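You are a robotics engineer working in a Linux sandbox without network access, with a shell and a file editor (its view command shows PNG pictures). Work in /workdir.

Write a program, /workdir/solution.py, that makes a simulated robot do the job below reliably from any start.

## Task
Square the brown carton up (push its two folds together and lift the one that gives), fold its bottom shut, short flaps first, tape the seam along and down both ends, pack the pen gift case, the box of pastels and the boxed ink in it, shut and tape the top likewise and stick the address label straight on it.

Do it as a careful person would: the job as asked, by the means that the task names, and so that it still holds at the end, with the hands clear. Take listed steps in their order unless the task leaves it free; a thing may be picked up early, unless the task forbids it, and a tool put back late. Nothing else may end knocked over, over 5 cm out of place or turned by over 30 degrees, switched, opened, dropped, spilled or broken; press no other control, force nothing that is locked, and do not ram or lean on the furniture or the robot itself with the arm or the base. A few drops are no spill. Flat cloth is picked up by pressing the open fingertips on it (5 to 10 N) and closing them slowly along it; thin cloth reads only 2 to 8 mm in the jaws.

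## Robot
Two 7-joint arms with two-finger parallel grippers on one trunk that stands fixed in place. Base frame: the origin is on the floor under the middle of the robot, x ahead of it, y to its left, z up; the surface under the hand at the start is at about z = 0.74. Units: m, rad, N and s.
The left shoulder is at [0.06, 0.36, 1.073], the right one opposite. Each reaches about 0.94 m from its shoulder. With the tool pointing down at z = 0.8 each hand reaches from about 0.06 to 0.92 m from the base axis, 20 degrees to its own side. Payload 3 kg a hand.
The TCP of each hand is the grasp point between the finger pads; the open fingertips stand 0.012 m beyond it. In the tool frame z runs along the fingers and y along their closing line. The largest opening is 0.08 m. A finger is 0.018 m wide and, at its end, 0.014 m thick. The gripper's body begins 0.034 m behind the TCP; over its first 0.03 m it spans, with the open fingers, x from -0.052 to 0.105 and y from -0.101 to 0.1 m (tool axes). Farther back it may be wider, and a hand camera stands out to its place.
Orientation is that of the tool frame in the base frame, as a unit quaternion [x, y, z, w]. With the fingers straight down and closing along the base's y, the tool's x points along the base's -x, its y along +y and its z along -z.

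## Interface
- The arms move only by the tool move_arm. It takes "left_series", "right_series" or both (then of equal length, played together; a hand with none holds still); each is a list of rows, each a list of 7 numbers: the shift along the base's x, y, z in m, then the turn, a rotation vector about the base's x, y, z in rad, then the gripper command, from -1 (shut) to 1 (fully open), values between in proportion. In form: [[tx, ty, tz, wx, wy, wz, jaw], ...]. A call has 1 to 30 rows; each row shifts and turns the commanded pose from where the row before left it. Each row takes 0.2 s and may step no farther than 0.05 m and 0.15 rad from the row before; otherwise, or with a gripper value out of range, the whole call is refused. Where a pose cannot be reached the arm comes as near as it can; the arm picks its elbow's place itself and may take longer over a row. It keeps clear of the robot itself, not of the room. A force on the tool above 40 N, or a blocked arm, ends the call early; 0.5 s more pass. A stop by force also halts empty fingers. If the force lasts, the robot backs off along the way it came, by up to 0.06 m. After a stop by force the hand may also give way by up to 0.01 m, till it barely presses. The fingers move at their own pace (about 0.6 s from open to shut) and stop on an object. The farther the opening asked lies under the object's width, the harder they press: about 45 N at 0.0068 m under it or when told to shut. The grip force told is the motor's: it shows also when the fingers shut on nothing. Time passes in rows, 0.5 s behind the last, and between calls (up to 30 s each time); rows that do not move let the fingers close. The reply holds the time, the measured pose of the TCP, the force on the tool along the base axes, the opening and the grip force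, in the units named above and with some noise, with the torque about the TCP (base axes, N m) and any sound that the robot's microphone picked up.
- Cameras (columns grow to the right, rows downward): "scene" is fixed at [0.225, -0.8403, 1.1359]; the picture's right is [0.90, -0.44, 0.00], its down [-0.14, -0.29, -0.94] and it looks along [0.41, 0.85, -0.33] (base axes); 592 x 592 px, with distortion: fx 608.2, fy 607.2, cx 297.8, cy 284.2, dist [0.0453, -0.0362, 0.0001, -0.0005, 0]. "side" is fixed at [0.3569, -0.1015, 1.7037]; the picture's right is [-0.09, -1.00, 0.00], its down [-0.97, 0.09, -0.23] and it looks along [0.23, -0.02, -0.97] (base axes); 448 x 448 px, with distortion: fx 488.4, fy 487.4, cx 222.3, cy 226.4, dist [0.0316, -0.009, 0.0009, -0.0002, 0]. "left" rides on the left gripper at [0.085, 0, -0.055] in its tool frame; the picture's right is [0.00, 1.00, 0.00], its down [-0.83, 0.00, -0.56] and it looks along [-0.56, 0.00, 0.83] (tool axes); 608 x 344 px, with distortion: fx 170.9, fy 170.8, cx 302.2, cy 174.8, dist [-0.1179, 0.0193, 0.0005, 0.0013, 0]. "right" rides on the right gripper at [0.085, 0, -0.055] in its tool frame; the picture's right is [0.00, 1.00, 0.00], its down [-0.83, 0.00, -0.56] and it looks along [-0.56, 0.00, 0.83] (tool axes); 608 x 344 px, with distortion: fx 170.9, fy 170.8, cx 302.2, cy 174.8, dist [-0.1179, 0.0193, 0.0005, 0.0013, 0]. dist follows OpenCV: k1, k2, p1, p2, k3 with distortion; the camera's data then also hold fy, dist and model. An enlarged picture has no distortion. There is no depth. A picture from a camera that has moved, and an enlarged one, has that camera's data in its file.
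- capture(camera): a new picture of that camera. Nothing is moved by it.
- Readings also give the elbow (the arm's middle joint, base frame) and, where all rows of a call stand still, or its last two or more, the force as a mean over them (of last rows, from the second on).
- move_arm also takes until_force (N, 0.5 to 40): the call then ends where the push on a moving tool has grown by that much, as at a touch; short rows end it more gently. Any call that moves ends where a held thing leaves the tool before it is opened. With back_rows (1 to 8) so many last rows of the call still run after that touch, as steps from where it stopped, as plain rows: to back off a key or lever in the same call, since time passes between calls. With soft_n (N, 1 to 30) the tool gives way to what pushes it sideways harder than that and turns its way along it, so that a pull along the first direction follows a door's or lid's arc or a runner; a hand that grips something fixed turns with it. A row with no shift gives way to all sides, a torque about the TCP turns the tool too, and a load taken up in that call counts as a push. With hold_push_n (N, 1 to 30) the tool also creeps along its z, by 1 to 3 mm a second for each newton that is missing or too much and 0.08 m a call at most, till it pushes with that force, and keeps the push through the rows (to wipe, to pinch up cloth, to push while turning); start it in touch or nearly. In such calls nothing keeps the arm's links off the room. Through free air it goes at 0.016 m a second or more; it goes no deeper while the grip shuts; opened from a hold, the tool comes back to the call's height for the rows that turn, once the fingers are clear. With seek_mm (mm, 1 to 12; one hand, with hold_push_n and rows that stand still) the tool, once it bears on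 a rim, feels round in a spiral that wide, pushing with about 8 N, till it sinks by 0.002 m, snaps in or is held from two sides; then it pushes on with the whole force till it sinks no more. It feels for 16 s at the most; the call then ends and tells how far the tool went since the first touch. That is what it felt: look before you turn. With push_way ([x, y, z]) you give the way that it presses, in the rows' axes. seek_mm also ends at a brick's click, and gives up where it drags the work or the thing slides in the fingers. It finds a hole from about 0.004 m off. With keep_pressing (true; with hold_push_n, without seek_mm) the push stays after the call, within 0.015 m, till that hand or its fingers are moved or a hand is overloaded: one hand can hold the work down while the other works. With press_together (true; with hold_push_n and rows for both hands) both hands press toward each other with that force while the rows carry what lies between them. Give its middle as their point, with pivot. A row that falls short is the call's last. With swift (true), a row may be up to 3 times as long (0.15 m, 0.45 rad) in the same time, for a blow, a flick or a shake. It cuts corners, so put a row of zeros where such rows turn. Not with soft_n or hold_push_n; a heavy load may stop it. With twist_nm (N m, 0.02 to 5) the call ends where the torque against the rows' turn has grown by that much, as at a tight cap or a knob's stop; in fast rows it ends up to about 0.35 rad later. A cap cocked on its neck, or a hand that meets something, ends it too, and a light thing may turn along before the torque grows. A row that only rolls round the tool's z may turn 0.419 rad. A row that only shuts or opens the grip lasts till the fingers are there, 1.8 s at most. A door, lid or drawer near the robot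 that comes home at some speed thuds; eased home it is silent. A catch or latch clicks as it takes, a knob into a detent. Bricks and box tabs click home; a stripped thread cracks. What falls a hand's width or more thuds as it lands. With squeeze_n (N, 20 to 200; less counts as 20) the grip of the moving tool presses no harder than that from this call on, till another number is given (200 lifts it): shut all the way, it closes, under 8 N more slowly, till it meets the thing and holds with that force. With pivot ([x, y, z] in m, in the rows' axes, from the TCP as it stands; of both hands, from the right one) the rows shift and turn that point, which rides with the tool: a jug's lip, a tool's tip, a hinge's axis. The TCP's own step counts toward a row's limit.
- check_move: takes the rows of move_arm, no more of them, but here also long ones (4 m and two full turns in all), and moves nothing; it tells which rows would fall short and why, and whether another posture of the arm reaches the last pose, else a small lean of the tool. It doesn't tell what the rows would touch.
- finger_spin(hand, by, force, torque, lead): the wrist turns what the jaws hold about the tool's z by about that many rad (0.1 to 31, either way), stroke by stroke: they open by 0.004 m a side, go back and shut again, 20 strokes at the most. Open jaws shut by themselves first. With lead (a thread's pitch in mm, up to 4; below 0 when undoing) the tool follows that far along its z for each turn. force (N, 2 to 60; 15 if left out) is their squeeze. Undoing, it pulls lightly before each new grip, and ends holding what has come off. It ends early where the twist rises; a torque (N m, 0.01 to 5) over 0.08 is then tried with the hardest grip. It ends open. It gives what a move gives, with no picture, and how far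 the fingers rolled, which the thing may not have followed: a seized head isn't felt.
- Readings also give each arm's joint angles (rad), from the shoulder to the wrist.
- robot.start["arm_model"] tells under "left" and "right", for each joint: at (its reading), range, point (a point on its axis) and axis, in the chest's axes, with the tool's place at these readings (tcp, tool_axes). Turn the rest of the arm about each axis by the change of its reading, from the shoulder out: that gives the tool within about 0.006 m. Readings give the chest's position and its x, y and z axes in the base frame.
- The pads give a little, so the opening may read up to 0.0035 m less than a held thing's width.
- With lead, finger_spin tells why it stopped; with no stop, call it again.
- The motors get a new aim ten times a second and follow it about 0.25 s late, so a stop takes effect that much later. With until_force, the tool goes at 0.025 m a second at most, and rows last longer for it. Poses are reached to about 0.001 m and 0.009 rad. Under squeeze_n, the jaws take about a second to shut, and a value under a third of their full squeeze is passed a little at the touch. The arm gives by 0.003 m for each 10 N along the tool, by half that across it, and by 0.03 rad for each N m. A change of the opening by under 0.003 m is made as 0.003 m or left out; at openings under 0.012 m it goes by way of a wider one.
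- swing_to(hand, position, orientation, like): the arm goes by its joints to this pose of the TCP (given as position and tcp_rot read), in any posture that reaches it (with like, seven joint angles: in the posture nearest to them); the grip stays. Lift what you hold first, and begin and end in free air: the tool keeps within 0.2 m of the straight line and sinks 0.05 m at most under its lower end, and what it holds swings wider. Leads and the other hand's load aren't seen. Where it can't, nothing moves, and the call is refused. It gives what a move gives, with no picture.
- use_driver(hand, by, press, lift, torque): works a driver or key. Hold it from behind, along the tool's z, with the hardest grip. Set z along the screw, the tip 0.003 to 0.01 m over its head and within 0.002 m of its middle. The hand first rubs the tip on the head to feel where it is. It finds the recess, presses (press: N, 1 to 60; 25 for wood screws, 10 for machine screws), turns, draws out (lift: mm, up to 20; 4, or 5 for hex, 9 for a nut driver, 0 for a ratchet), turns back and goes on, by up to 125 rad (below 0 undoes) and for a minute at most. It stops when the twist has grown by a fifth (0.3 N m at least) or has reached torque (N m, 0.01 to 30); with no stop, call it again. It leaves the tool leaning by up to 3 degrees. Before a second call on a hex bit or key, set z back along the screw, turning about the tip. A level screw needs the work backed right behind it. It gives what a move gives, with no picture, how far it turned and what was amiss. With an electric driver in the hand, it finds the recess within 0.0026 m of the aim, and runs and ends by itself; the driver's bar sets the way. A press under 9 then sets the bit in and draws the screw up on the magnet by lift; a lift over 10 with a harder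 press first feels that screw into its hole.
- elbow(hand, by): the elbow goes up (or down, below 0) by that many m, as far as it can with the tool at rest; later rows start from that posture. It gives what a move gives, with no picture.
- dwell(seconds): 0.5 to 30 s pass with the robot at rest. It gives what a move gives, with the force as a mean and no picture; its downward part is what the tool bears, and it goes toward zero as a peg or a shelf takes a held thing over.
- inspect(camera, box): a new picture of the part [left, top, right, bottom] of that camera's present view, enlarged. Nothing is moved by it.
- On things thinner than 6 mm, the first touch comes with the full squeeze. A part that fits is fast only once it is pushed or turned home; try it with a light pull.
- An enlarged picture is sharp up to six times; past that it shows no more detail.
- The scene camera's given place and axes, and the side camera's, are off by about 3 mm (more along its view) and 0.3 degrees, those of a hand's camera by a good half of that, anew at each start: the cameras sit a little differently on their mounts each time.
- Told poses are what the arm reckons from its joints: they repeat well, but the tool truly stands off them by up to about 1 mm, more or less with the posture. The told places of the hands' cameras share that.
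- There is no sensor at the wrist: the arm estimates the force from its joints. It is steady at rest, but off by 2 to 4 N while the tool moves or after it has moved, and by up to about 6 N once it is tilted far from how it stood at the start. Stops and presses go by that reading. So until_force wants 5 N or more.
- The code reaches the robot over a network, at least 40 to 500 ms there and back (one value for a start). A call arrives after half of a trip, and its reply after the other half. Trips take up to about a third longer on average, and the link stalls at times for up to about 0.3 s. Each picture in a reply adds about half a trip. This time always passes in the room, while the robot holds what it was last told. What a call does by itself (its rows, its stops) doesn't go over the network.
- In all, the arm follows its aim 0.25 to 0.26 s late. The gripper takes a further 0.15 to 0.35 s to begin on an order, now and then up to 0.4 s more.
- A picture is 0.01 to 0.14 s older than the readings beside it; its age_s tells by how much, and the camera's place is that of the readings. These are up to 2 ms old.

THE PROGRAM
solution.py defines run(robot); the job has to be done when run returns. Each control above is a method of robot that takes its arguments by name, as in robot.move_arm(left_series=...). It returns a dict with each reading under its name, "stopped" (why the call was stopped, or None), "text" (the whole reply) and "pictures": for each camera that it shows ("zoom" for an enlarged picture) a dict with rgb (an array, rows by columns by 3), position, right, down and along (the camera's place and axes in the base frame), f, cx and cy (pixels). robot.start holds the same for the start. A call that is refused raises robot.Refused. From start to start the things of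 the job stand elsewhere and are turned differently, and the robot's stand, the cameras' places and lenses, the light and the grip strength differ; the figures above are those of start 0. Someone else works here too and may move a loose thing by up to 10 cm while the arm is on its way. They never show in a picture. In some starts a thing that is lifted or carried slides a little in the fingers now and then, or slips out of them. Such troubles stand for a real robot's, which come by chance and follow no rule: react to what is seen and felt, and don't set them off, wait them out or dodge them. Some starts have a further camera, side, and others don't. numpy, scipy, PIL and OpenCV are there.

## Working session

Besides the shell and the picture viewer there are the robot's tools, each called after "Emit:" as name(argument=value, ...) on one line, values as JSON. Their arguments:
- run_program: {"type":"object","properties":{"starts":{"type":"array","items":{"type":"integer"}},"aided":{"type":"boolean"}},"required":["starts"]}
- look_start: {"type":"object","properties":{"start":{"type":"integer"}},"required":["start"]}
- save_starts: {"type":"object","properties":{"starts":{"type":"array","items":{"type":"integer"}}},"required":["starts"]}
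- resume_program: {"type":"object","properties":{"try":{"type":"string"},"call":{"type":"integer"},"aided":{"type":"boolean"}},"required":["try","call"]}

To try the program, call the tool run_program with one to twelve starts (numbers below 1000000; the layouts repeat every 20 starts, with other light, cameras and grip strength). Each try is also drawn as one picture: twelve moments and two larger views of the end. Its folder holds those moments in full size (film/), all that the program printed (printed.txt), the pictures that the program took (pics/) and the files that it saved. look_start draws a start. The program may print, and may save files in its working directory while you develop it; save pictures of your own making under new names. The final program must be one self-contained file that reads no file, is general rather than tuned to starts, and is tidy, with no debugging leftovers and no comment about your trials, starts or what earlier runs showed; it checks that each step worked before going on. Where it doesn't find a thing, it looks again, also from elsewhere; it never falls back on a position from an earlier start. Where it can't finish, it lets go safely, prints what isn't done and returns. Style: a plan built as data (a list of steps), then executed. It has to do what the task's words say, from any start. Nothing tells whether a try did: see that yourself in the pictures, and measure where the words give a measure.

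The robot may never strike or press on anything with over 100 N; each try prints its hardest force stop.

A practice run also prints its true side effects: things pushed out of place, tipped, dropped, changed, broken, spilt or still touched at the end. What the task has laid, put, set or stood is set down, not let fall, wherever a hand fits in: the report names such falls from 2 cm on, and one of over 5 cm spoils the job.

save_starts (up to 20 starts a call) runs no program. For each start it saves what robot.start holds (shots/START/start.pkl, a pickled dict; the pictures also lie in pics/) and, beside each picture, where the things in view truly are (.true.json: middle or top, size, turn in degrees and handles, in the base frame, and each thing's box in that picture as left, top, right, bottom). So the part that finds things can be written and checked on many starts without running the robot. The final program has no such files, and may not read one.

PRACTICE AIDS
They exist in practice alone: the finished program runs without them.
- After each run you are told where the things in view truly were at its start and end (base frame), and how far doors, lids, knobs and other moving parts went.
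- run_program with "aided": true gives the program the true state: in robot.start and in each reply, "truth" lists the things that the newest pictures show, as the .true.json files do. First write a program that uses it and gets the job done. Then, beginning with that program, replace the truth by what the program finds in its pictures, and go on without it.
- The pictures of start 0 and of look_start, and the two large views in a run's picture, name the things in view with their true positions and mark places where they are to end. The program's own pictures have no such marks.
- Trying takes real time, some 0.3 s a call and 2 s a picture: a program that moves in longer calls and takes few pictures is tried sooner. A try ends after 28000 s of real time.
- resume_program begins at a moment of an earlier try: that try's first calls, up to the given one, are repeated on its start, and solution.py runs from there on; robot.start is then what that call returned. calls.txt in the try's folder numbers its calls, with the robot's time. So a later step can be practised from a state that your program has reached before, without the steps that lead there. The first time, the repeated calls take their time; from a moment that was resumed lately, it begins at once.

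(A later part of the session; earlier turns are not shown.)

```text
Not done: tape the top; put the gun back; make room for the labelling; stick the label on; press the label down; take the hands away

start 190: the program ran to its end; ended at 1068 s after 545 calls; force stops 1, the hardest at 40 N; side effects: none; picture: runs/146_start190/film.png
truly, at the start (base frame, m): brown carton middle [0.471, -0.139, 0.742], turned -96.0 degrees; pen gift case middle [0.321, 0.082, 0.753], turned -116.0 degrees; brown carton inside top [0.429, -0.135, 0.813], turned -96.0 degrees; box of pastels middle [0.496, 0.192, 0.752], turned -91.0 degrees; boxed ink middle [0.496, 0.05, 0.766], turned -5.0 degrees; address label middle [0.572, 0.111, 0.815], turned -91.0 degrees; label feeder middle [0.598, 0.111, 0.777], turned -91.0 degrees; brown carton back top flap middle [0.541, -0.286, 0.751], turned to 0.0 degrees (shut 90.0, open 0.0); carton leaflet middle [0.79, -0.174, 0.873], turned -85.0 degrees; brown carton back wall middle [0.457, -0.278, 0.751], turned to 178.0 degrees (shut 90.0, open 0.0); brown carton front top flap middle [0.554, -0.147, 0.742], turned to 0.0 degrees (shut 90.0, open 0.0); brown carton left top flap middle [0.554, -0.111, 0.748], turned to 0.0 degrees (shut 90.0, open 0.0); brown carton left wall middle [0.474, -0.104, 0.748], turned to 2.0 degrees (shut 90.0, open 0.0); brown carton back bottom flap middle [0.374, -0.27, 0.751], turned to 0.0 degrees (shut 90.0, open 0.0); blue tape gun middle [0.571, -0.518, 0.769], turned 15.0 degrees; brown carton front bottom flap middle [0.388, -0.13, 0.742], turned to 0.0 degrees (shut 90.0, open 0.0)
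truly, at the end (base frame, m): brown carton middle [0.443, -0.174, 0.79], turned 39.0 degrees; pen gift case middle [0.5, -0.26, 0.76], turned 50.0 degrees; box of pastels middle [0.457, -0.229, 0.758], turned -130.0 degrees; boxed ink middle [0.479, -0.218, 0.798], turned 38.0 degrees; address label middle [0.477, -0.209, 0.84], turned -51.0 degrees; blue tape gun middle [0.57, -0.521, 0.769], turned 15.0 degrees; brown carton left top flap middle [0.433, -0.274, 0.834], turned to 90.2 degrees (shut 90.0, open 0.0); label feeder middle [0.598, 0.111, 0.777], turned -91.0 degrees; brown carton left wall middle [0.405, -0.296, 0.79], turned to 89.3 degrees (shut 90.0, open 0.0); brown carton back top flap middle [0.512, -0.257, 0.838], turned to 90.3 degrees (shut 90.0, open 0.0); brown carton back wall middle [0.534, -0.285, 0.79], turned to 90.7 degrees (shut 90.0, open 0.0); green picture leaf middle [0.635, -0.722, 0.756], turned 0.0 degrees; brown carton front top flap middle [0.465, -0.202, 0.838], turned to 90.3 degrees (shut 90.0, open 0.0); brown carton left bottom flap middle [0.433, -0.274, 0.745], turned to 89.7 degrees (shut 90.0, open 0.0)
truly, parts that move: brown carton back top flap turns from 90 (shut) to 0 (open) degrees: 0 at the start, -135.3 to 90.4 on the way, 90.3 at the end; brown carton back wall turns from 90 (shut) to 0 (open) degrees: 178 at the start, 45 to 178 on the way, 90.7 at the end; brown carton front top flap turns from 90 (shut) to 0 (open) degrees: 0 at the start, -135.3 to 90.4 on the way, 90.3 at the end; brown carton left top flap turns from 90 (shut) to 0 (open) degrees: 0 at the start, -1.7 to 146.6 on the way, 90.2 at the end; brown carton left wall turns from 90 (shut) to 0 (open) degrees: 2 at the start, 2 to 135 on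 the way, 89.3 at the end; brown carton back bottom flap turns from 90 (shut) to 0 (open) degrees: 0 at the start, 0 to 90.3 on the way, 90 at the end; brown carton front bottom flap turns from 90 (shut) to 0 (open) degrees: 0 at the start, 0 to 90.4 on the way, 90 at the end; brown carton left bottom flap turns from 90 (shut) to 0 (open) degrees: 0 at the start, 0 to 157.5 on the way, 89.7 at the end
make room: something is in the hand's way
Done.

start 191: the program ran to its end; ended at 1152 s after 549 calls; force stops 0; side effects: none; picture: runs/146_start191/film.png
truly, at the start (base frame, m): brown carton middle [0.57, -0.264, 0.742], turned -91.0 degrees; pen gift case middle [0.44, 0.055, 0.753], turned -104.0 degrees; brown carton inside top [0.528, -0.263, 0.813], turned -91.0 degrees; box of pastels middle [0.556, 0.069, 0.752], turned -92.0 degrees; boxed ink middle [0.537, -0.065, 0.766], turned 165.0 degrees; address label middle [0.647, 0.003, 0.815], turned -104.0 degrees; label feeder middle [0.672, -0.004, 0.777], turned -104.0 degrees; brown carton back bottom flap middle [0.485, -0.403, 0.751], turned to 0.0 degrees (shut 90.0, open 0.0); brown carton right bottom flap middle [0.488, -0.438, 0.744], turned to -0.0 degrees (shut 90.0, open 0.0); brown carton back wall middle [0.568, -0.404, 0.751], turned to 178.0 degrees (shut 90.0, open 0.0); brown carton right wall middle [0.568, -0.439, 0.744], turned to 2.0 degrees (shut 90.0, open 0.0); brown carton front bottom flap middle [0.487, -0.263, 0.742], turned to 0.0 degrees (shut 90.0, open 0.0); brown carton back top flap middle [0.652, -0.405, 0.751], turned to 0.0 degrees (shut 90.0, open 0.0); brown carton left bottom flap middle [0.491, -0.228, 0.748], turned to 0.0 degrees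 (shut 90.0, open 0.0); brown carton right top flap middle [0.648, -0.44, 0.744], turned to -0.0 degrees (shut 90.0, open 0.0); brown carton left wall middle [0.571, -0.229, 0.748], turned to 2.0 degrees (shut 90.0, open 0.0)
truly, at the end (base frame, m): brown carton middle [0.445, -0.213, 0.79], turned 39.0 degrees; pen gift case middle [0.502, -0.3, 0.76], turned 50.0 degrees; brown carton inside top [0.491, -0.268, 0.748], turned 39.0 degrees; box of pastels middle [0.459, -0.269, 0.758], turned 51.0 degrees; boxed ink middle [0.483, -0.256, 0.798], turned 38.0 degrees; address label middle [0.478, -0.248, 0.84], turned -51.0 degrees; brown carton left top flap middle [0.436, -0.312, 0.834], turned to 90.0 degrees (shut 90.0, open 0.0); brown carton left wall middle [0.409, -0.335, 0.79], turned to 88.6 degrees (shut 90.0, open 0.0); brown carton back top flap middle [0.516, -0.294, 0.838], turned to 90.3 degrees (shut 90.0, open 0.0); blue tape gun middle [0.62, -0.592, 0.769], turned -2.0 degrees; brown carton back wall middle [0.539, -0.322, 0.79], turned to 91.4 degrees (shut 90.0, open 0.0); brown carton front top flap middle [0.468, -0.24, 0.838], turned to 90.3 degrees (shut 90.0, open 0.0); brown carton left bottom flap middle [0.436, -0.312, 0.745], turned to 89.7 degrees (shut 90.0, open 0.0); brown carton right top flap middle [0.548, -0.223, 0.834], turned to 90.0 degrees (shut 90.0, open 0.0); brown carton back bottom flap middle [0.516, -0.294, 0.742], turned to 90.0 degrees (shut 90.0, open 0.0)
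truly, parts that move: brown carton back bottom flap turns from 90 (shut) to 0 (open) degrees: 0 at the start, -0.1 to 90.3 on the way, 90 at the end; brown carton right bottom flap turns from 90 (shut) to 0 (open) degrees: -0 at the start, -0 to 160.8 on the way, 89.7 at the end; brown carton back wall turns from 90 (shut) to 0 (open) degrees: 178 at the start, 45 to 178 on the way, 91.4 at the end; brown carton right wall turns from 90 (shut) to 0 (open) degrees: 2 at the start, 2 to 135 on the way, 88.6 at the end; brown carton front bottom flap turns from 90 (shut) to 0 (open) degrees: 0 at the start, 0 to 90.3 on the way, 90 at the end; brown carton back top flap turns from 90 (shut) to 0 (open) degrees: 0 at the start, -135.3 to 90.3 on the way, 90.3 at the end; brown carton left bottom flap turns from 90 (shut) to 0 (open) degrees: 0 at the start, 0 to 161.3 on the way, 89.7 at the end; brown carton right top flap turns from 90 (shut) to 0 (open) degrees: -0 at the start, -0 to 142.7 on the way, 90 at the end
tape the bottom: stopped in row 5 (right hand): the held thing left the tool; the commanded pose is now the measured one
Done.

start 192: the program ran to its end; ended at 1154 s after 516 calls; force stops 0; side effects: none; picture: runs/146_start192/film.png
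truly, at the start (base frame, m): brown carton middle [0.485, -0.092, 0.742], turned -88.0 degrees; pen gift case middle [0.374, 0.213, 0.753], turned -95.0 degrees; brown carton inside top [0.443, -0.094, 0.813], turned -88.0 degrees; box of pastels middle [0.483, 0.235, 0.752], turned -71.0 degrees; boxed ink middle [0.561, 0.119, 0.766], turned -131.0 degrees; address label middle [0.645, 0.208, 0.815], turned -87.0 degrees; label feeder middle [0.671, 0.209, 0.777], turned -87.0 degrees; brown carton back top flap middle [0.574, -0.228, 0.751], turned to 0.0 degrees (shut 90.0, open 0.0); brown carton back wall middle [0.491, -0.232, 0.751], turned to 178.0 degrees (shut 90.0, open 0.0); brown carton front top flap middle [0.568, -0.088, 0.742], turned to 0.0 degrees (shut 90.0, open 0.0); brown carton left top flap middle [0.563, -0.053, 0.748], turned to 0.0 degrees (shut 90.0, open 0.0); brown carton left wall middle [0.483, -0.057, 0.748], turned to 2.0 degrees (shut 90.0, open 0.0); brown carton right top flap middle [0.572, -0.263, 0.744], turned to -0.0 degrees (shut 90.0, open 0.0); carton leaflet middle [0.774, -0.095, 0.873], turned -93.0 degrees; brown carton right wall middle [0.492, -0.267, 0.744], turned to 2.0 degrees (shut 90.0, open 0.0); brown carton back bottom flap middle [0.407, -0.235, 0.751], turned to 0.0 degrees (shut 90.0, open 0.0)
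truly, at the end (base frame, m): brown carton middle [0.43, -0.176, 0.79], turned 38.0 degrees; pen gift case middle [0.486, -0.267, 0.76], turned 50.0 degrees; brown carton inside top [0.475, -0.233, 0.748], turned 38.0 degrees; box of pastels middle [0.444, -0.233, 0.758], turned 52.0 degrees; boxed ink middle [0.466, -0.219, 0.798], turned 37.0 degrees; address label middle [0.464, -0.214, 0.84], turned -51.0 degrees; blue tape gun middle [0.528, -0.446, 0.769], turned 22.0 degrees; brown carton left top flap middle [0.419, -0.276, 0.834], turned to 90.0 degrees (shut 90.0, open 0.0); brown carton left wall middle [0.392, -0.298, 0.79], turned to 89.0 degrees (shut 90.0, open 0.0); brown carton back top flap middle [0.499, -0.26, 0.838], turned to 90.3 degrees (shut 90.0, open 0.0); label feeder middle [0.671, 0.209, 0.777], turned -87.0 degrees; brown carton back wall middle [0.521, -0.288, 0.79], turned to 91.0 degrees (shut 90.0, open 0.0); brown carton front top flap middle [0.452, -0.205, 0.838], turned to 90.3 degrees (shut 90.0, open 0.0); green picture leaf middle [0.685, -0.672, 0.756], turned 0.0 degrees; brown carton left bottom flap middle [0.419, -0.276, 0.745], turned to 89.7 degrees (shut 90.0, open 0.0)
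truly, parts that move: brown carton back top flap turns from 90 (shut) to 0 (open) degrees: 0 at the start, -136.6 to 90.3 on the way, 90.3 at the end; brown carton back wall turns from 90 (shut) to 0 (open) degrees: 178 at the start, 45 to 178 on the way, 91 at the end; brown carton front top flap turns from 90 (shut) to 0 (open) degrees: 0 at the start, -136.8 to 90.3 on the way, 90.3 at the end; brown carton left top flap turns from 90 (shut) to 0 (open) degrees: 0 at the start, -1.9 to 146.9 on the way, 90 at the end; brown carton left wall turns from 90 (shut) to 0 (open) degrees: 2 at the start, 2 to 135 on the way, 89 at the end; brown carton right top flap turns from 90 (shut) to 0 (open) degrees: -0 at the start, -0 to 144.5 on the way, 90 at the end; brown carton right wall turns from 90 (shut) to 0 (open) degrees: 2 at the start, 2 to 135 on the way, 89 at the end; brown carton back bottom flap turns from 90 (shut) to 0 (open) degrees: 0 at the start, -0.1 to 90.4 on the way, 90 at the end
Done.

start 195: the program ran to its end; ended at 1052 s after 527 calls; force stops 0; side effects: none; picture: runs/146_start195/film.png
truly, at the start (base frame, m): brown carton middle [0.477, -0.254, 0.742], turned -92.0 degrees; pen gift case middle [0.391, 0.054, 0.753], turned -81.0 degrees; brown carton inside top [0.435, -0.253, 0.813], turned -92.0 degrees; box of pastels middle [0.493, 0.088, 0.752], turned -50.0 degrees; boxed ink middle [0.499, -0.033, 0.766], turned 167.0 degrees; address label middle [0.676, 0.021, 0.815], turned -76.0 degrees; brown carton back wall middle [0.471, -0.394, 0.751], turned to 178.0 degrees (shut 90.0, open 0.0); brown carton left wall middle [0.478, -0.219, 0.748], turned to 2.0 degrees (shut 90.0, open 0.0);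 brown carton front top flap middle [0.561, -0.258, 0.742], turned to 0.0 degrees (shut 90.0, open 0.0); brown carton front bottom flap middle [0.393, -0.251, 0.742], turned to 0.0 degrees (shut 90.0, open 0.0); brown carton left top flap middle [0.558, -0.223, 0.748], turned to 0.0 degrees (shut 90.0, open 0.0); brown carton back top flap middle [0.555, -0.398, 0.751], turned to 0.0 degrees (shut 90.0, open 0.0); brown carton left bottom flap middle [0.399, -0.216, 0.748], turned to 0.0 degrees (shut 90.0, open 0.0); brown carton back bottom flap middle [0.388, -0.391, 0.751], turned to 0.0 degrees (shut 90.0, open 0.0); carton leaflet middle [0.791, -0.285, 0.873], turned -90.0 degrees; blue tape gun middle [0.609, -0.6, 0.769], turned 2.0 degrees
truly, at the end (base frame, m): brown carton middle [0.442, -0.204, 0.79], turned 34.0 degrees; pen gift case middle [0.496, -0.289, 0.76], turned 45.0 degrees; brown carton inside top [0.483, -0.263, 0.748], turned 34.0 degrees; box of pastels middle [0.451, -0.263, 0.758], turned 47.0 degrees; boxed ink middle [0.474, -0.249, 0.798], turned -146.0 degrees; address label middle [0.472, -0.243, 0.84], turned -55.0 degrees; brown carton left top flap middle [0.424, -0.303, 0.834], turned to 90.0 degrees (shut 90.0, open 0.0); brown carton back top flap middle [0.504, -0.293, 0.838], turned to 90.3 degrees (shut 90.0, open 0.0); brown carton left wall middle [0.395, -0.323, 0.79], turned to 89.6 degrees (shut 90.0, open 0.0); blue tape gun middle [0.612, -0.599, 0.769], turned 2.0 degrees; brown carton back wall middle [0.524, -0.322, 0.79], turned to 90.4 degrees (shut 90.0, open 0.0); brown carton front top flap middle [0.463, -0.233, 0.838], turned to 90.3 degrees (shut 90.0, open 0.0); brown carton left bottom flap middle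 [0.424, -0.303, 0.745], turned to 89.7 degrees (shut 90.0, open 0.0); brown carton right top flap middle [0.542, -0.223, 0.834], turned to 90.0 degrees (shut 90.0, open 0.0); brown carton back bottom flap middle [0.504, -0.293, 0.742], turned to 90.0 degrees (shut 90.0, open 0.0)
truly, parts that move: brown carton back wall turns from 90 (shut) to 0 (open) degrees: 178 at the start, 45 to 178 on the way, 90.4 at the end; brown carton left wall turns from 90 (shut) to 0 (open) degrees: 2 at the start, 2 to 135 on the way, 89.6 at the end; brown carton front top flap turns from 90 (shut) to 0 (open) degrees: 0 at the start, -136 to 90.3 on the way, 90.3 at the end; brown carton front bottom flap turns from 90 (shut) to 0 (open) degrees: 0 at the start, 0 to 90.4 on the way, 90 at the end; brown carton left top flap turns from 90 (shut) to 0 (open) degrees: 0 at the start, -3.3 to 147.8 on the way, 90 at the end; brown carton back top flap turns from 90 (shut) to 0 (open) degrees: 0 at the start, -135.4 to 90.3 on the way, 90.3 at the end; brown carton left bottom flap turns from 90 (shut) to 0 (open) degrees: 0 at the start, 0 to 158.3 on the way, 89.7 at the end; brown carton back bottom flap turns from 90 (shut) to 0 (open) degrees: 0 at the start, -0.1 to 90.4 on the way, 90 at the end
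pack the pastels: the pastels is not in the fingers
pack the pastels: left hand out of reach, approached as far as the arm can: row 24 (row 24: joint 1 at its end (1 is at the shoulder); short by 0.01 m and 0.0 rad)
back off: left hand out of reach, approached as far as the arm can: row 3 (row 3: joint 1 at its end (1 is at the shoulder); short by 0.01 m and 0.0 rad)
Done.

start 199: the program ran to its end; ended at 1144 s after 550 calls; force stops 0; side effects: none; picture: runs/146_start199/film.png
truly, at the start (base frame, m): brown carton middle [0.582, -0.252, 0.742], turned -124.0 degrees; pen gift case middle [0.419, 0.047, 0.753], turned 96.0 degrees; brown carton inside top [0.548, -0.228, 0.813], turned -124.0 degrees; box of pastels middle [0.516, 0.018, 0.752], turned 66.0 degrees; boxed ink middle [0.653, -0.063, 0.766], turned 116.0 degrees; address label middle [0.658, 0.081, 0.815], turned -89.0 degrees; label feeder middle [0.684, 0.081, 0.777], turned -89.0 degrees; brown carton back top flap middle [0.574, -0.415, 0.751], turned to 0.0 degrees (shut 90.0, open 0.0); blue tape gun middle [0.565, -0.566, 0.769], turned 23.0 degrees; brown carton back wall middle [0.504, -0.368, 0.751], turned to 178.0 degrees (shut 90.0, open 0.0); brown carton back bottom flap middle [0.435, -0.321, 0.751], turned to 0.0 degrees (shut 90.0, open 0.0); brown carton right bottom flap middle [0.418, -0.352, 0.744], turned to -0.0 degrees (shut 90.0, open 0.0); brown carton front top flap middle [0.652, -0.299, 0.742], turned to 0.0 degrees (shut 90.0, open 0.0); brown carton left top flap middle [0.668, -0.267, 0.748], turned to 0.0 degrees (shut 90.0, open 0.0); brown carton left wall middle [0.602, -0.223, 0.748], turned to 2.0 degrees (shut 90.0, open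 0.0); brown carton front bottom flap middle [0.513, -0.205, 0.742], turned to 0.0 degrees (shut 90.0, open 0.0)
truly, at the end (base frame, m): brown carton middle [0.459, -0.214, 0.79], turned 32.0 degrees; pen gift case middle [0.505, -0.308, 0.76], turned -136.0 degrees; brown carton inside top [0.496, -0.275, 0.748], turned 32.0 degrees; box of pastels middle [0.466, -0.272, 0.758], turned -135.0 degrees; boxed ink middle [0.493, -0.26, 0.798], turned -148.0 degrees; address label middle [0.49, -0.251, 0.84], turned -59.0 degrees; brown carton left top flap middle [0.438, -0.31, 0.834], turned to 90.0 degrees (shut 90.0, open 0.0); blue tape gun middle [0.575, -0.564, 0.769], turned 24.0 degrees; brown carton back top flap middle [0.52, -0.303, 0.838], turned to 90.3 degrees (shut 90.0, open 0.0); brown carton left wall middle [0.408, -0.33, 0.79], turned to 87.7 degrees (shut 90.0, open 0.0); brown carton back wall middle [0.539, -0.333, 0.79], turned to 92.3 degrees (shut 90.0, open 0.0); brown carton front top flap middle [0.477, -0.245, 0.838], turned to 90.3 degrees (shut 90.0, open 0.0); brown carton left bottom flap middle [0.438, -0.31, 0.745], turned to 89.7 degrees (shut 90.0, open 0.0); brown carton right top flap middle [0.56, -0.237, 0.834], turned to 90.0 degrees (shut 90.0, open 0.0); brown carton back bottom flap middle [0.52, -0.303, 0.742], turned to 90.0 degrees (shut 90.0, open 0.0); label feeder middle [0.684, 0.081, 0.777], turned -89.0 degrees
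truly, parts that move: brown carton back top flap turns from 90 (shut) to 0 (open) degrees: 0 at the start, -135.4 to 90.4 on the way, 90.3 at the end; brown carton back wall turns from 90 (shut) to 0 (open) degrees: 178 at the start, 45 to 178 on the way, 92.3 at the end; brown carton back bottom flap turns from 90 (shut) to 0 (open) degrees: 0 at the start, -0.2 to 90.4 on the way, 90 at the end; brown carton right bottom flap turns from 90 (shut) to 0 (open) degrees: -0 at the start, -0 to 164.1 on the way, 89.7 at the end; brown carton front top flap turns from 90 (shut) to 0 (open) degrees: 0 at the start, -135.7 to 90.3 on the way, 90.3 at the end; brown carton left top flap turns from 90 (shut) to 0 (open) degrees: 0 at the start, -2.9 to 147.8 on the way, 90 at the end; brown carton left wall turns from 90 (shut) to 0 (open) degrees: 2 at the start, 2 to 135 on the way, 87.7 at the end; brown carton front bottom flap turns from 90 (shut) to 0 (open) degrees: 0 at the start, 0 to 90.4 on the way, 90 at the end
pack the pastels: the pastels is not in the fingers
Done.

start 186: the program ran to its end; ended at 1058 s after 515 calls; force stops 0; side effects: none; picture: runs/146_start186/film.png
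truly, at the start (base frame, m): brown carton middle [0.614, -0.208, 0.742], turned -105.0 degrees; pen gift case middle [0.483, 0.102, 0.753], turned 59.0 degrees; brown carton inside top [0.574, -0.197, 0.813], turned -105.0 degrees; box of pastels middle [0.601, 0.02, 0.752], turned -100.0 degrees; boxed ink middle [0.462, -0.033, 0.766], turned -167.0 degrees; address label middle [0.692, 0.083, 0.815], turned -94.0 degrees; brown carton back bottom flap middle [0.496, -0.32, 0.751], turned to 0.0 degrees (shut 90.0, open 0.0); brown carton back wall middle [0.577, -0.343, 0.751], turned to 178.0 degrees (shut 90.0, open 0.0); brown carton front bottom flap middle [0.533, -0.186, 0.742], turned to 0.0 degrees (shut 90.0, open 0.0); label feeder middle [0.718, 0.081, 0.777], turned -94.0 degrees; brown carton left bottom flap middle [0.547, -0.153, 0.748], turned to 0.0 degrees (shut 90.0, open 0.0); brown carton left wall middle [0.624, -0.174, 0.748], turned to 2.0 degrees (shut 90.0, open 0.0); brown carton back top flap middle [0.658, -0.365, 0.751], turned to 0.0 degrees (shut 90.0, open 0.0); brown carton front top flap middle [0.695, -0.23, 0.742], turned to 0.0 degrees (shut 90.0, open 0.0); brown carton left top flap middle [0.701, -0.195, 0.748], turned to 0.0 degrees (shut 90.0, open 0.0)
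truly, at the end (base frame, m): brown carton middle [0.486, -0.151, 0.79], turned 34.0 degrees; pen gift case middle [0.535, -0.244, 0.76], turned -134.0 degrees; brown carton inside top [0.526, -0.211, 0.748], turned 34.0 degrees; box of pastels middle [0.495, -0.208, 0.758], turned -134.0 degrees; boxed ink middle [0.521, -0.196, 0.798], turned -59.0 degrees; address label middle [0.517, -0.189, 0.84], turned -56.0 degrees; brown carton left top flap middle [0.468, -0.25, 0.834], turned to 90.0 degrees (shut 90.0, open 0.0); brown carton left wall middle [0.439, -0.27, 0.79], turned to 89.1 degrees (shut 90.0, open 0.0); brown carton back top flap middle [0.548, -0.24, 0.838], turned to 90.3 degrees (shut 90.0, open 0.0); brown carton back wall middle [0.568, -0.269, 0.79], turned to 90.9 degrees (shut 90.0, open 0.0); blue tape gun middle [0.707, -0.548, 0.769], turned -3.0 degrees
truly, parts that move: brown carton back bottom flap turns from 90 (shut) to 0 (open) degrees: 0 at the start, -0.1 to 90.4 on the way, 90 at the end; brown carton back wall turns from 90 (shut) to 0 (open) degrees: 178 at the start, 45 to 178 on the way, 90.9 at the end; brown carton front bottom flap turns from 90 (shut) to 0 (open) degrees: 0 at the start, 0 to 90.4 on the way, 90 at the end; brown carton left bottom flap turns from 90 (shut) to 0 (open) degrees: 0 at the start, 0 to 157.3 on the way, 89.7 at the end; brown carton left wall turns from 90 (shut) to 0 (open) degrees: 2 at the start, 2 to 135 on the way, 89.1 at the end; brown carton back top flap turns from 90 (shut) to 0 (open) degrees: 0 at the start, -136.4 to 90.4 on the way, 90.3 at the end; brown carton front top flap turns from 90 (shut) to 0 (open) degrees: 0 at the start, -137.1 to 90.3 on the way, 90.3 at the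 end; brown carton left top flap turns from 90 (shut) to 0 (open) degrees: 0 at the start, -0.1 to 145.3 on the way, 90 at the end
Done.

start 197: the program ran to its end; ended at 1195 s after 558 calls; force stops 3, the hardest at 44 N; side effects: none; picture: runs/146_start197/film.png
truly, at the start (base frame, m): brown carton middle [0.51, -0.223, 0.742], turned -117.0 degrees; pen gift case middle [0.316, 0.003, 0.753], turned 113.0 degrees; brown carton inside top [0.473, -0.204, 0.813], turned -117.0 degrees; box of pastels middle [0.434, 0.07, 0.752], turned 14.0 degrees; boxed ink middle [0.429, -0.049, 0.766], turned -176.0 degrees; address label middle [0.599, 0.057, 0.815], turned -82.0 degrees; brown carton back top flap middle [0.521, -0.386, 0.751], turned to 0.0 degrees (shut 90.0, open 0.0); label feeder middle [0.625, 0.061, 0.777], turned -82.0 degrees; brown carton back wall middle [0.446, -0.348, 0.751], turned to 178.0 degrees (shut 90.0, open 0.0); brown carton front top flap middle [0.585, -0.262, 0.742], turned to 0.0 degrees (shut 90.0, open 0.0); carton leaflet middle [0.818, -0.315, 0.873], turned -91.0 degrees; brown carton left top flap middle [0.597, -0.229, 0.748], turned to 0.0 degrees (shut 90.0, open 0.0); blue tape gun middle [0.474, -0.591, 0.769], turned 12.0 degrees; brown carton left wall middle [0.526, -0.192, 0.748], turned to 2.0 degrees (shut 90.0, open 0.0); brown carton back bottom flap middle [0.372, -0.309, 0.751], turned to 0.0 degrees (shut 90.0, open 0.0); brown carton front bottom flap middle [0.436, -0.185, 0.742], turned to 0.0 degrees (shut 90.0, open 0.0)
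truly, at the end (base frame, m): brown carton middle [0.451, -0.21, 0.79], turned 34.0 degrees; pen gift case middle [0.5, -0.303, 0.76], turned -134.0 degrees; box of pastels middle [0.461, -0.264, 0.758], turned 47.0 degrees; boxed ink middle [0.487, -0.252, 0.798], turned -144.0 degrees; address label middle [0.482, -0.25, 0.84], turned -55.0 degrees; blue tape gun middle [0.476, -0.59, 0.769], turned 13.0 degrees; brown carton left top flap middle [0.432, -0.309, 0.834], turned to 90.4 degrees (shut 90.0, open 0.0); brown carton back top flap middle [0.512, -0.299, 0.838], turned to 90.3 degrees (shut 90.0, open 0.0); brown carton left wall middle [0.403, -0.33, 0.79], turned to 89.7 degrees (shut 90.0, open 0.0); brown carton back wall middle [0.532, -0.329, 0.79], turned to 90.3 degrees (shut 90.0, open 0.0); brown carton front top flap middle [0.471, -0.24, 0.838], turned to 90.4 degrees (shut 90.0, open 0.0); label feeder middle [0.625, 0.061, 0.777], turned -82.0 degrees; brown carton left bottom flap middle [0.432, -0.309, 0.745], turned to 89.7 degrees (shut 90.0, open 0.0); brown carton right top flap middle [0.55, -0.23, 0.834], turned to 90.3 degrees (shut 90.0, open 0.0); brown carton back bottom flap middle [0.512, -0.299, 0.742], turned to 90.0 degrees (shut 90.0, open 0.0)
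truly, parts that move: brown carton back top flap turns from 90 (shut) to 0 (open) degrees: 0 at the start, -136.3 to 90.4 on the way, 90.3 at the end; brown carton back wall turns from 90 (shut) to 0 (open) degrees: 178 at the start, 45 to 178 on the way, 90.3 at the end; brown carton front top flap turns from 90 (shut) to 0 (open) degrees: 0 at the start, -135.8 to 90.4 on the way, 90.4 at the end; brown carton left top flap turns from 90 (shut) to 0 (open) degrees: 0 at the start, 0 to 147.3 on the way, 90.4 at the end; brown carton left wall turns from 90 (shut) to 0 (open) degrees: 2 at the start, 2 to 135 on the way, 89.7 at the end; brown carton back bottom flap turns from 90 (shut) to 0 (open) degrees: 0 at the start, -0.1 to 90.4 on the way, 90 at the end; brown carton front bottom flap turns from 90 (shut) to 0 (open) degrees: 0 at the start, 0 to 90.4 on the way, 90 at the end; brown carton left bottom flap turns from 90 (shut) to 0 (open) degrees: 0 at the start, 0 to 156.7 on the way, 89.7 at the end
make room: stopped in row 10 (left hand): the force on the tool passed its limit at 44 N (the readings are from after the stop); the commanded pose is now the measured one
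Done.

start 214: the program ran to its end; ended at 1186 s after 538 calls; force stops 0; side effects: none; picture: runs/146_start214/film.png
truly, at the start (base frame, m): brown carton middle [0.601, -0.124, 0.742], turned -120.0 degrees; pen gift case middle [0.475, 0.101, 0.753], turned -102.0 degrees; brown carton inside top [0.564, -0.103, 0.813], turned -120.0 degrees; box of pastels middle [0.612, 0.072, 0.752], turned -55.0 degrees; boxed ink middle [0.759, -0.057, 0.766], turned -30.0 degrees; address label middle [0.738, 0.1, 0.815], turned -85.0 degrees; brown carton back bottom flap middle [0.458, -0.204, 0.751], turned to 0.0 degrees (shut 90.0, open 0.0); brown carton back wall middle [0.531, -0.246, 0.751], turned to 178.0 degrees (shut 90.0, open 0.0); brown carton right bottom flap middle [0.444, -0.237, 0.744], turned to -0.0 degrees (shut 90.0, open 0.0); brown carton back top flap middle [0.604, -0.287, 0.751], turned to 0.0 degrees (shut 90.0, open 0.0); label feeder middle [0.763, 0.102, 0.777], turned -85.0 degrees; brown carton front bottom flap middle [0.528, -0.083, 0.742], turned to 0.0 degrees (shut 90.0, open 0.0); brown carton left bottom flap middle [0.549, -0.054, 0.748], turned to 0.0 degrees (shut 90.0, open 0.0); brown carton left wall middle [0.618, -0.094, 0.748], turned to 2.0 degrees (shut 90.0, open 0.0); brown carton front top flap middle [0.673, -0.166, 0.742], turned to 0.0 degrees (shut 90.0, open 0.0); brown carton left top flap middle [0.688, -0.133, 0.748], turned to 0.0 degrees (shut 90.0, open 0.0)
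truly, at the end (base frame, m): brown carton middle [0.484, -0.152, 0.79], turned 35.0 degrees; pen gift case middle [0.534, -0.242, 0.76], turned 44.0 degrees; brown carton inside top [0.525, -0.211, 0.748], turned 35.0 degrees; box of pastels middle [0.497, -0.21, 0.758], turned 45.0 degrees; boxed ink middle [0.518, -0.195, 0.798], turned 125.0 degrees; address label middle [0.519, -0.186, 0.84], turned -56.0 degrees; brown carton left top flap middle [0.468, -0.249, 0.834], turned to 90.0 degrees (shut 90.0, open 0.0); brown carton left wall middle [0.439, -0.271, 0.79], turned to 88.4 degrees (shut 90.0, open 0.0); blue tape gun middle [0.661, -0.512, 0.769], turned 17.0 degrees; brown carton back top flap middle [0.549, -0.238, 0.838], turned to 90.3 degrees (shut 90.0, open 0.0); brown carton back wall middle [0.569, -0.268, 0.79], turned to 91.6 degrees (shut 90.0, open 0.0)
truly, parts that move: brown carton back bottom flap turns from 90 (shut) to 0 (open) degrees: 0 at the start, -0.1 to 90.4 on the way, 90 at the end; brown carton back wall turns from 90 (shut) to 0 (open) degrees: 178 at the start, 45 to 178 on the way, 91.6 at the end; brown carton right bottom flap turns from 90 (shut) to 0 (open) degrees: -0 at the start, -0 to 165.2 on the way, 89.7 at the end; brown carton back top flap turns from 90 (shut) to 0 (open) degrees: 0 at the start, -134.7 to 90.4 on the way, 90.3 at the end; brown carton front bottom flap turns from 90 (shut) to 0 (open) degrees: 0 at the start, 0 to 90.4 on the way, 90 at the end; brown carton left bottom flap turns from 90 (shut) to 0 (open) degrees: 0 at the start, 0 to 156.3 on the way, 89.7 at the end; brown carton left wall turns from 90 (shut) to 0 (open) degrees: 2 at the start, 2 to 135 on the way, 88.4 at the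 end; brown carton front top flap turns from 90 (shut) to 0 (open) degrees: 0 at the start, -136.6 to 90.3 on the way, 90.3 at the end
pack the ink: stopped in row 3 (left hand): the held thing left the tool; the commanded pose is now the measured one
Done.

start 216: the program ran to its end; ended at 1248 s after 544 calls; force stops 0; side effects: none; picture: runs/146_start216/film.png
truly, at the start (base frame, m): brown carton middle [0.59, -0.17, 0.742], turned -90.0 degrees; pen gift case middle [0.5, 0.075, 0.753], turned -93.0 degrees; brown carton inside top [0.548, -0.17, 0.813], turned -90.0 degrees; box of pastels middle [0.595, 0.125, 0.752], turned -86.0 degrees; boxed ink middle [0.63, 0.029, 0.766], turned 76.0 degrees; address label middle [0.71, 0.1, 0.815], turned -90.0 degrees; brown carton back bottom flap middle [0.506, -0.31, 0.751], turned to 0.0 degrees (shut 90.0, open 0.0); brown carton right bottom flap middle [0.51, -0.345, 0.744], turned to -0.0 degrees (shut 90.0, open 0.0); brown carton back wall middle [0.59, -0.31, 0.751], turned to 178.0 degrees (shut 90.0, open 0.0); brown carton right wall middle [0.59, -0.345, 0.744], turned to 2.0 degrees (shut 90.0, open 0.0); brown carton front bottom flap middle [0.506, -0.17, 0.742], turned to 0.0 degrees (shut 90.0, open 0.0); brown carton left bottom flap middle [0.51, -0.135, 0.748], turned to 0.0 degrees (shut 90.0, open 0.0); brown carton back top flap middle [0.674, -0.31, 0.751], turned to 0.0 degrees (shut 90.0, open 0.0); brown carton right top flap middle [0.67, -0.345, 0.744], turned to -0.0 degrees (shut 90.0, open 0.0); brown carton left wall middle [0.59, -0.135, 0.748], turned to 2.0 degrees (shut 90.0, open 0.0); brown carton front top flap middle [0.674, -0.17,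 0.742], turned to 0.0 degrees (shut 90.0, open 0.0)
truly, at the end (base frame, m): brown carton middle [0.486, -0.173, 0.79], turned 34.0 degrees; pen gift case middle [0.532, -0.267, 0.76], turned 46.0 degrees; brown carton inside top [0.526, -0.232, 0.748], turned 34.0 degrees; box of pastels middle [0.495, -0.228, 0.758], turned 47.0 degrees; boxed ink middle [0.516, -0.22, 0.798], turned 123.0 degrees; address label middle [0.517, -0.212, 0.84], turned -56.0 degrees; brown carton left top flap middle [0.468, -0.272, 0.834], turned to 90.0 degrees (shut 90.0, open 0.0); blue tape gun middle [0.632, -0.559, 0.769], turned 10.0 degrees; brown carton left wall middle [0.438, -0.292, 0.79], turned to 89.7 degrees (shut 90.0, open 0.0); brown carton back top flap middle [0.547, -0.262, 0.838], turned to 90.3 degrees (shut 90.0, open 0.0); brown carton back wall middle [0.567, -0.291, 0.79], turned to 90.3 degrees (shut 90.0, open 0.0); brown carton front top flap middle [0.506, -0.202, 0.838], turned to 90.3 degrees (shut 90.0, open 0.0); brown carton left bottom flap middle [0.468, -0.272, 0.745], turned to 89.7 degrees (shut 90.0, open 0.0)
truly, parts that move: brown carton back bottom flap turns from 90 (shut) to 0 (open) degrees: 0 at the start, 0 to 90.3 on the way, 90 at the end; brown carton right bottom flap turns from 90 (shut) to 0 (open) degrees: -0 at the start, -0 to 161.2 on the way, 89.7 at the end; brown carton back wall turns from 90 (shut) to 0 (open) degrees: 178 at the start, 45 to 178 on the way, 90.3 at the end; brown carton right wall turns from 90 (shut) to 0 (open) degrees: 2 at the start, 2 to 135 on the way, 89.7 at the end; brown carton front bottom flap turns from 90 (shut) to 0 (open) degrees: 0 at the start, 0 to 90.3 on the way, 90 at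 the end; brown carton left bottom flap turns from 90 (shut) to 0 (open) degrees: 0 at the start, 0 to 157.6 on the way, 89.7 at the end; brown carton back top flap turns from 90 (shut) to 0 (open) degrees: 0 at the start, -135.8 to 90.3 on the way, 90.3 at the end; brown carton right top flap turns from 90 (shut) to 0 (open) degrees: -0 at the start, -0 to 144.8 on the way, 90 at the end
make room: left hand out of reach, approached as far as the arm can: row 5 (row 5: joint 5, 6 at its end (1 is at the shoulder); short by 0.025 m and 0.0 rad)
back off: left hand out of reach, approached as far as the arm can: row 1 (row 1: joint 5, 6 at its end (1 is at the shoulder); short by 0.007 m and 0.0 rad)
make room: the ink is not where it was
Done.
```

View /workdir/runs/146_start187/film.png

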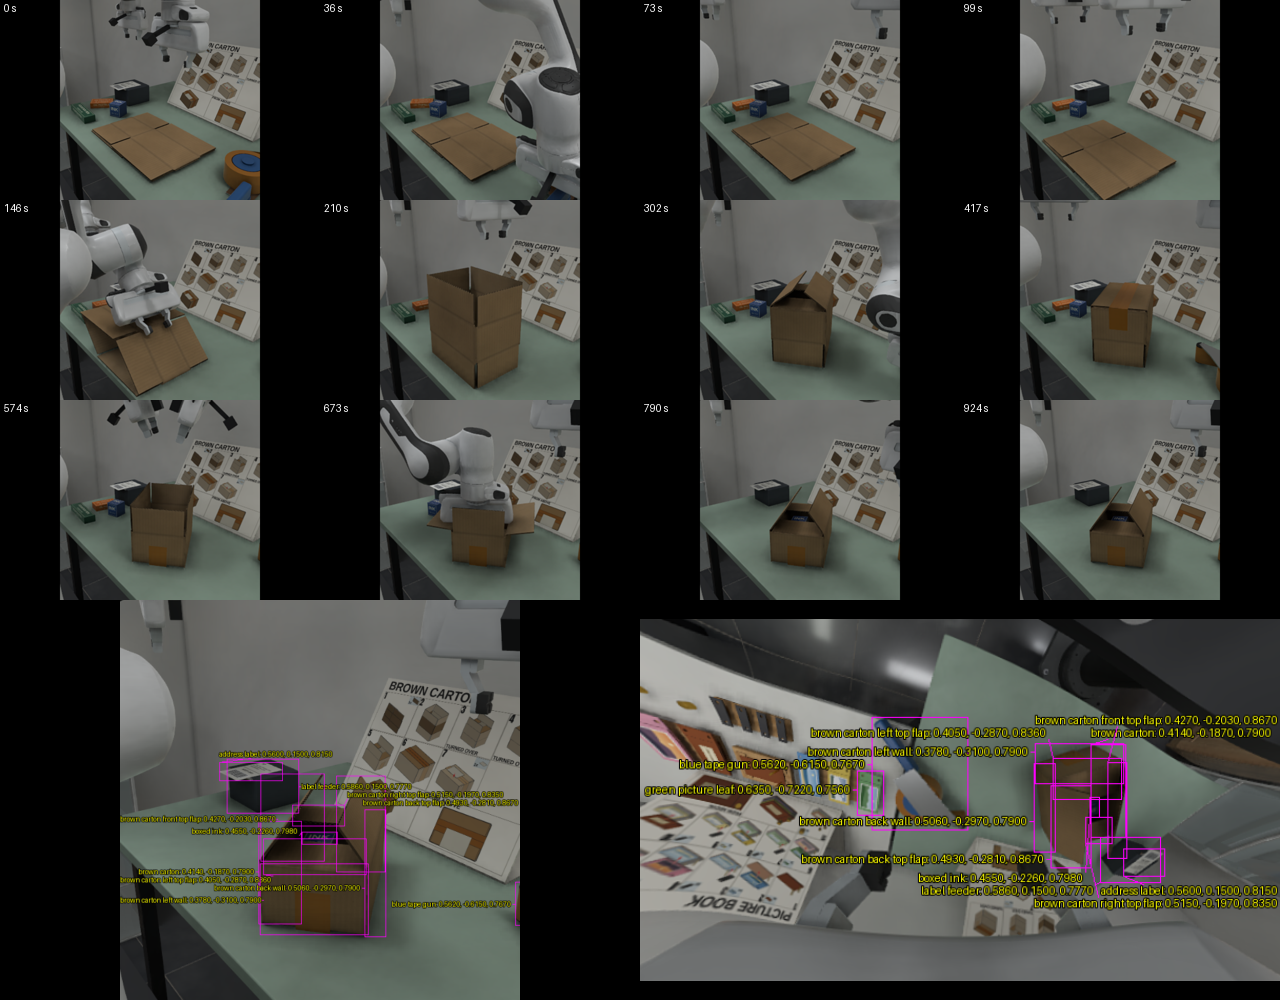

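```bash
cd /workdir; cp solution.py tmp/solution_146.py; ls runs/146_start187; ls runs/146_start187/pics | wc -l; ls runs/146_start187/film; cat runs/146_start187/printed.txt; sed -n 1,5p runs/146_start187/calls.txt | cut -c1-300
```

```text
calls.txt
film
film.png
pics
printed.txt
solution.py
214
00_0s.png
01_36s.png
02_73s.png
03_99s.png
04_146s.png
05_210s.png
06_302s.png
07_417s.png
08_574s.png
09_673s.png
10_790s.png
11_924s.png
tape the bottom: stopped in row 9 (right hand): the held thing left the tool; the commanded pose is now the measured one
set it upright: stopped in row 2 (right hand): the force on the tool passed its limit at 47 N (the readings are from after the stop); the commanded pose is now the measured one
tape the top: the tape gun is not to be seen
tape the top: the tape gun is not to be seen
tape the top: the tape gun is not to be seen
tape the top: the tape gun is not to be seen
tape the top: the tape gun is not to be seen
Not done: tape the top; put the gun back; make room for the labelling; stick the label on; press the label down; take the hands away
1 1.2 s move_arm
2 3.5 s move_arm
3 3.6 s capture
4 3.7 s capture
5 6.1 s move_arm
```

```bash
cd /workdir && ls runs/146_start187/pics | tr '\n' ' ' | cut -c1-4000; echo; awk '$2>330 && $2<500' runs/146_start187/calls.txt | cut -c1-160 | tr '\n' ';' | cut -c1-5000
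```

```text
000_left.json 000_left.png 000_right.json 000_right.png 000_scene.json 000_scene.png 000_side.json 000_side.png 003_left.json 003_left.png 004_right.json 004_right.png 007_left.json 007_left.png 008_right.json 008_right.png 011_left.json 011_left.png 012_right.json 012_right.png 015_left.json 015_left.png 017_left.json 017_left.png 019_left.json 019_left.png 022_right.json 022_right.png 026_right.json 026_right.png 038_right.json 038_right.png 041_left.json 041_left.png 053_left.json 053_left.png 057_left.json 057_left.png 058_right.json 058_right.png 072_left.json 072_left.png 073_right.json 073_right.png 107_left.json 107_left.png 108_right.json 108_right.png 131_left.json 131_left.png 132_right.json 132_right.png 144_left.json 144_left.png 145_right.json 145_right.png 157_left.json 157_left.png 158_right.json 158_right.png 169_left.json 169_left.png 170_right.json 170_right.png 172_right.json 172_right.png 175_right.json 175_right.png 249_left.json 249_left.png 250_right.json 250_right.png 253_left.json 253_left.png 254_right.json 254_right.png 257_left.json 257_left.png 258_right.json 258_right.png 280_left.json 280_left.png 281_right.json 281_right.png 296_left.json 296_left.png 297_right.json 297_right.png 319_left.json 319_left.png 320_right.json 320_right.png 330_left.json 330_left.png 331_right.json 331_right.png 341_left.json 341_left.png 342_right.json 342_right.png 344_left.json 344_left.png 346_left.json 346_left.png 348_left.json 348_left.png 352_left.json 352_left.png 366_left.json 366_left.png 367_right.json 367_right.png 369_left.json 369_left.png 371_left.json 371_left.png 374_left.json 374_left.png 387_left.json 387_left.png 388_right.json 388_right.png 390_left.json 390_left.png 393_left.json 393_left.png 406_left.json 406_left.png 407_right.json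 407_right.png 418_left.json 418_left.png 419_right.json 419_right.png 429_left.json 429_left.png 430_right.json 430_right.png 433_right.json 433_right.png 435_right.json 435_right.png 437_right.json 437_right.png 440_right.json 440_right.png 442_right.json 442_right.png 445_right.json 445_right.png 448_left.json 448_left.png 449_right.json 449_right.png 451_right.json 451_right.png 453_right.json 453_right.png 455_right.json 455_right.png 458_right.json 458_right.png 460_right.json 460_right.png 464_right.json 464_right.png 467_left.json 467_left.png 468_right.json 468_right.png 470_right.json 470_right.png 472_right.json 472_right.png 474_right.json 474_right.png 477_right.json 477_right.png 479_right.json 479_right.png 482_right.json 482_right.png 485_left.json 485_left.png 486_right.json 486_right.png 488_right.json 488_right.png 490_right.json 490_right.png 492_right.json 492_right.png 496_right.json 496_right.png 498_right.json 498_right.png 501_right.json 501_right.png 504_left.json 504_left.png 505_right.json 505_right.png 507_right.json 507_right.png 509_right.json 509_right.png 511_right.json 511_right.png 514_right.json 514_right.png 516_right.json 516_right.png 519_right.json 519_right.png 

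154 330.6 s move_arm;155 331.4 s move_arm;156 332.1 s move_arm;157 332.9 s move_arm;158 333.7 s move_arm;159 335.0 s move_arm;160 335.8 s move_arm;161 336.6 s move_arm;162 337.3 s move_arm;163 338.1 s move_arm;164 338.9 s move_arm;165 339.6 s move_arm;166 340.4 s move_arm;167 341.6 s move_arm;168 342.8 s move_arm;169 348.8 s move_arm;170 349.5 s move_arm;171 350.3 s move_arm;172 351.1 s move_arm;173 351.8 s move_arm;174 352.6 s move_arm;175 353.5 s move_arm;176 354.2 s move_arm;177 355.0 s move_arm;178 355.8 s move_arm;179 357.3 s move_arm;180 359.9 s move_arm;181 366.7 s move_arm;182 370.6 s move_arm;183 374.0 s move_arm;184 375.1 s move_arm;185 375.9 s move_arm;186 376.7 s move_arm;187 377.4 s move_arm;188 378.2 s move_arm;189 384.2 s move_arm;190 385.5 s move_arm;191 386.3 s move_arm;192 387.1 s move_arm;193 387.8 s move_arm;194 388.6 s move_arm;195 391.6 s move_arm;196 394.1 s move_arm;197 395.1 s move_arm;198 398.1 s move_arm;199 401.6 s move_arm;200 405.5 s move_arm;201 410.6 s move_arm;202 412.7 s move_arm;203 414.3 s move_arm;204 415.6 s move_arm;205 417.0 s move_arm;206 419.9 s swing_to;207 420.8 s move_arm;208 424.2 s move_arm;209 424.2 s capture;210 424.4 s capture;211 426.8 s move_arm;212 428.0 s move_arm;213 428.1 s capture;214 428.2 s capture;215 429.8 s move_arm;216 432.4 s move_arm;217 432.4 s capture;218 432.5 s capture;219 434.6 s move_arm;220 438.1 s swing_to;221 441.4 s swing_to;222 443.3 s move_arm;223 446.4 s move_arm;224 447.5 s move_arm;225 449.6 s move_arm;226 450.5 s move_arm;227 451.9 s move_arm;228 457.5 s move_arm;229 459.1 s move_arm;230 461.4 s move_arm;231 462.5 s move_arm;232 464.3 s move_arm;233 465.7 s move_arm;234 467.6 s move_arm;235 471.1 s swing_to;236 474.7 s swing_to;237 477.1 s move_arm;238 477.1 s capture;239 477.2 s capture;240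 479.3 s move_arm;241 482.8 s swing_to;242 485.6 s swing_to;243 486.8 s move_arm;244 490.4 s move_arm;245 491.4 s move_arm;246 492.7 s move_arm;247 494.5 s move_arm;248 495.5 s move_arm;249 498.5 s move_arm;
```

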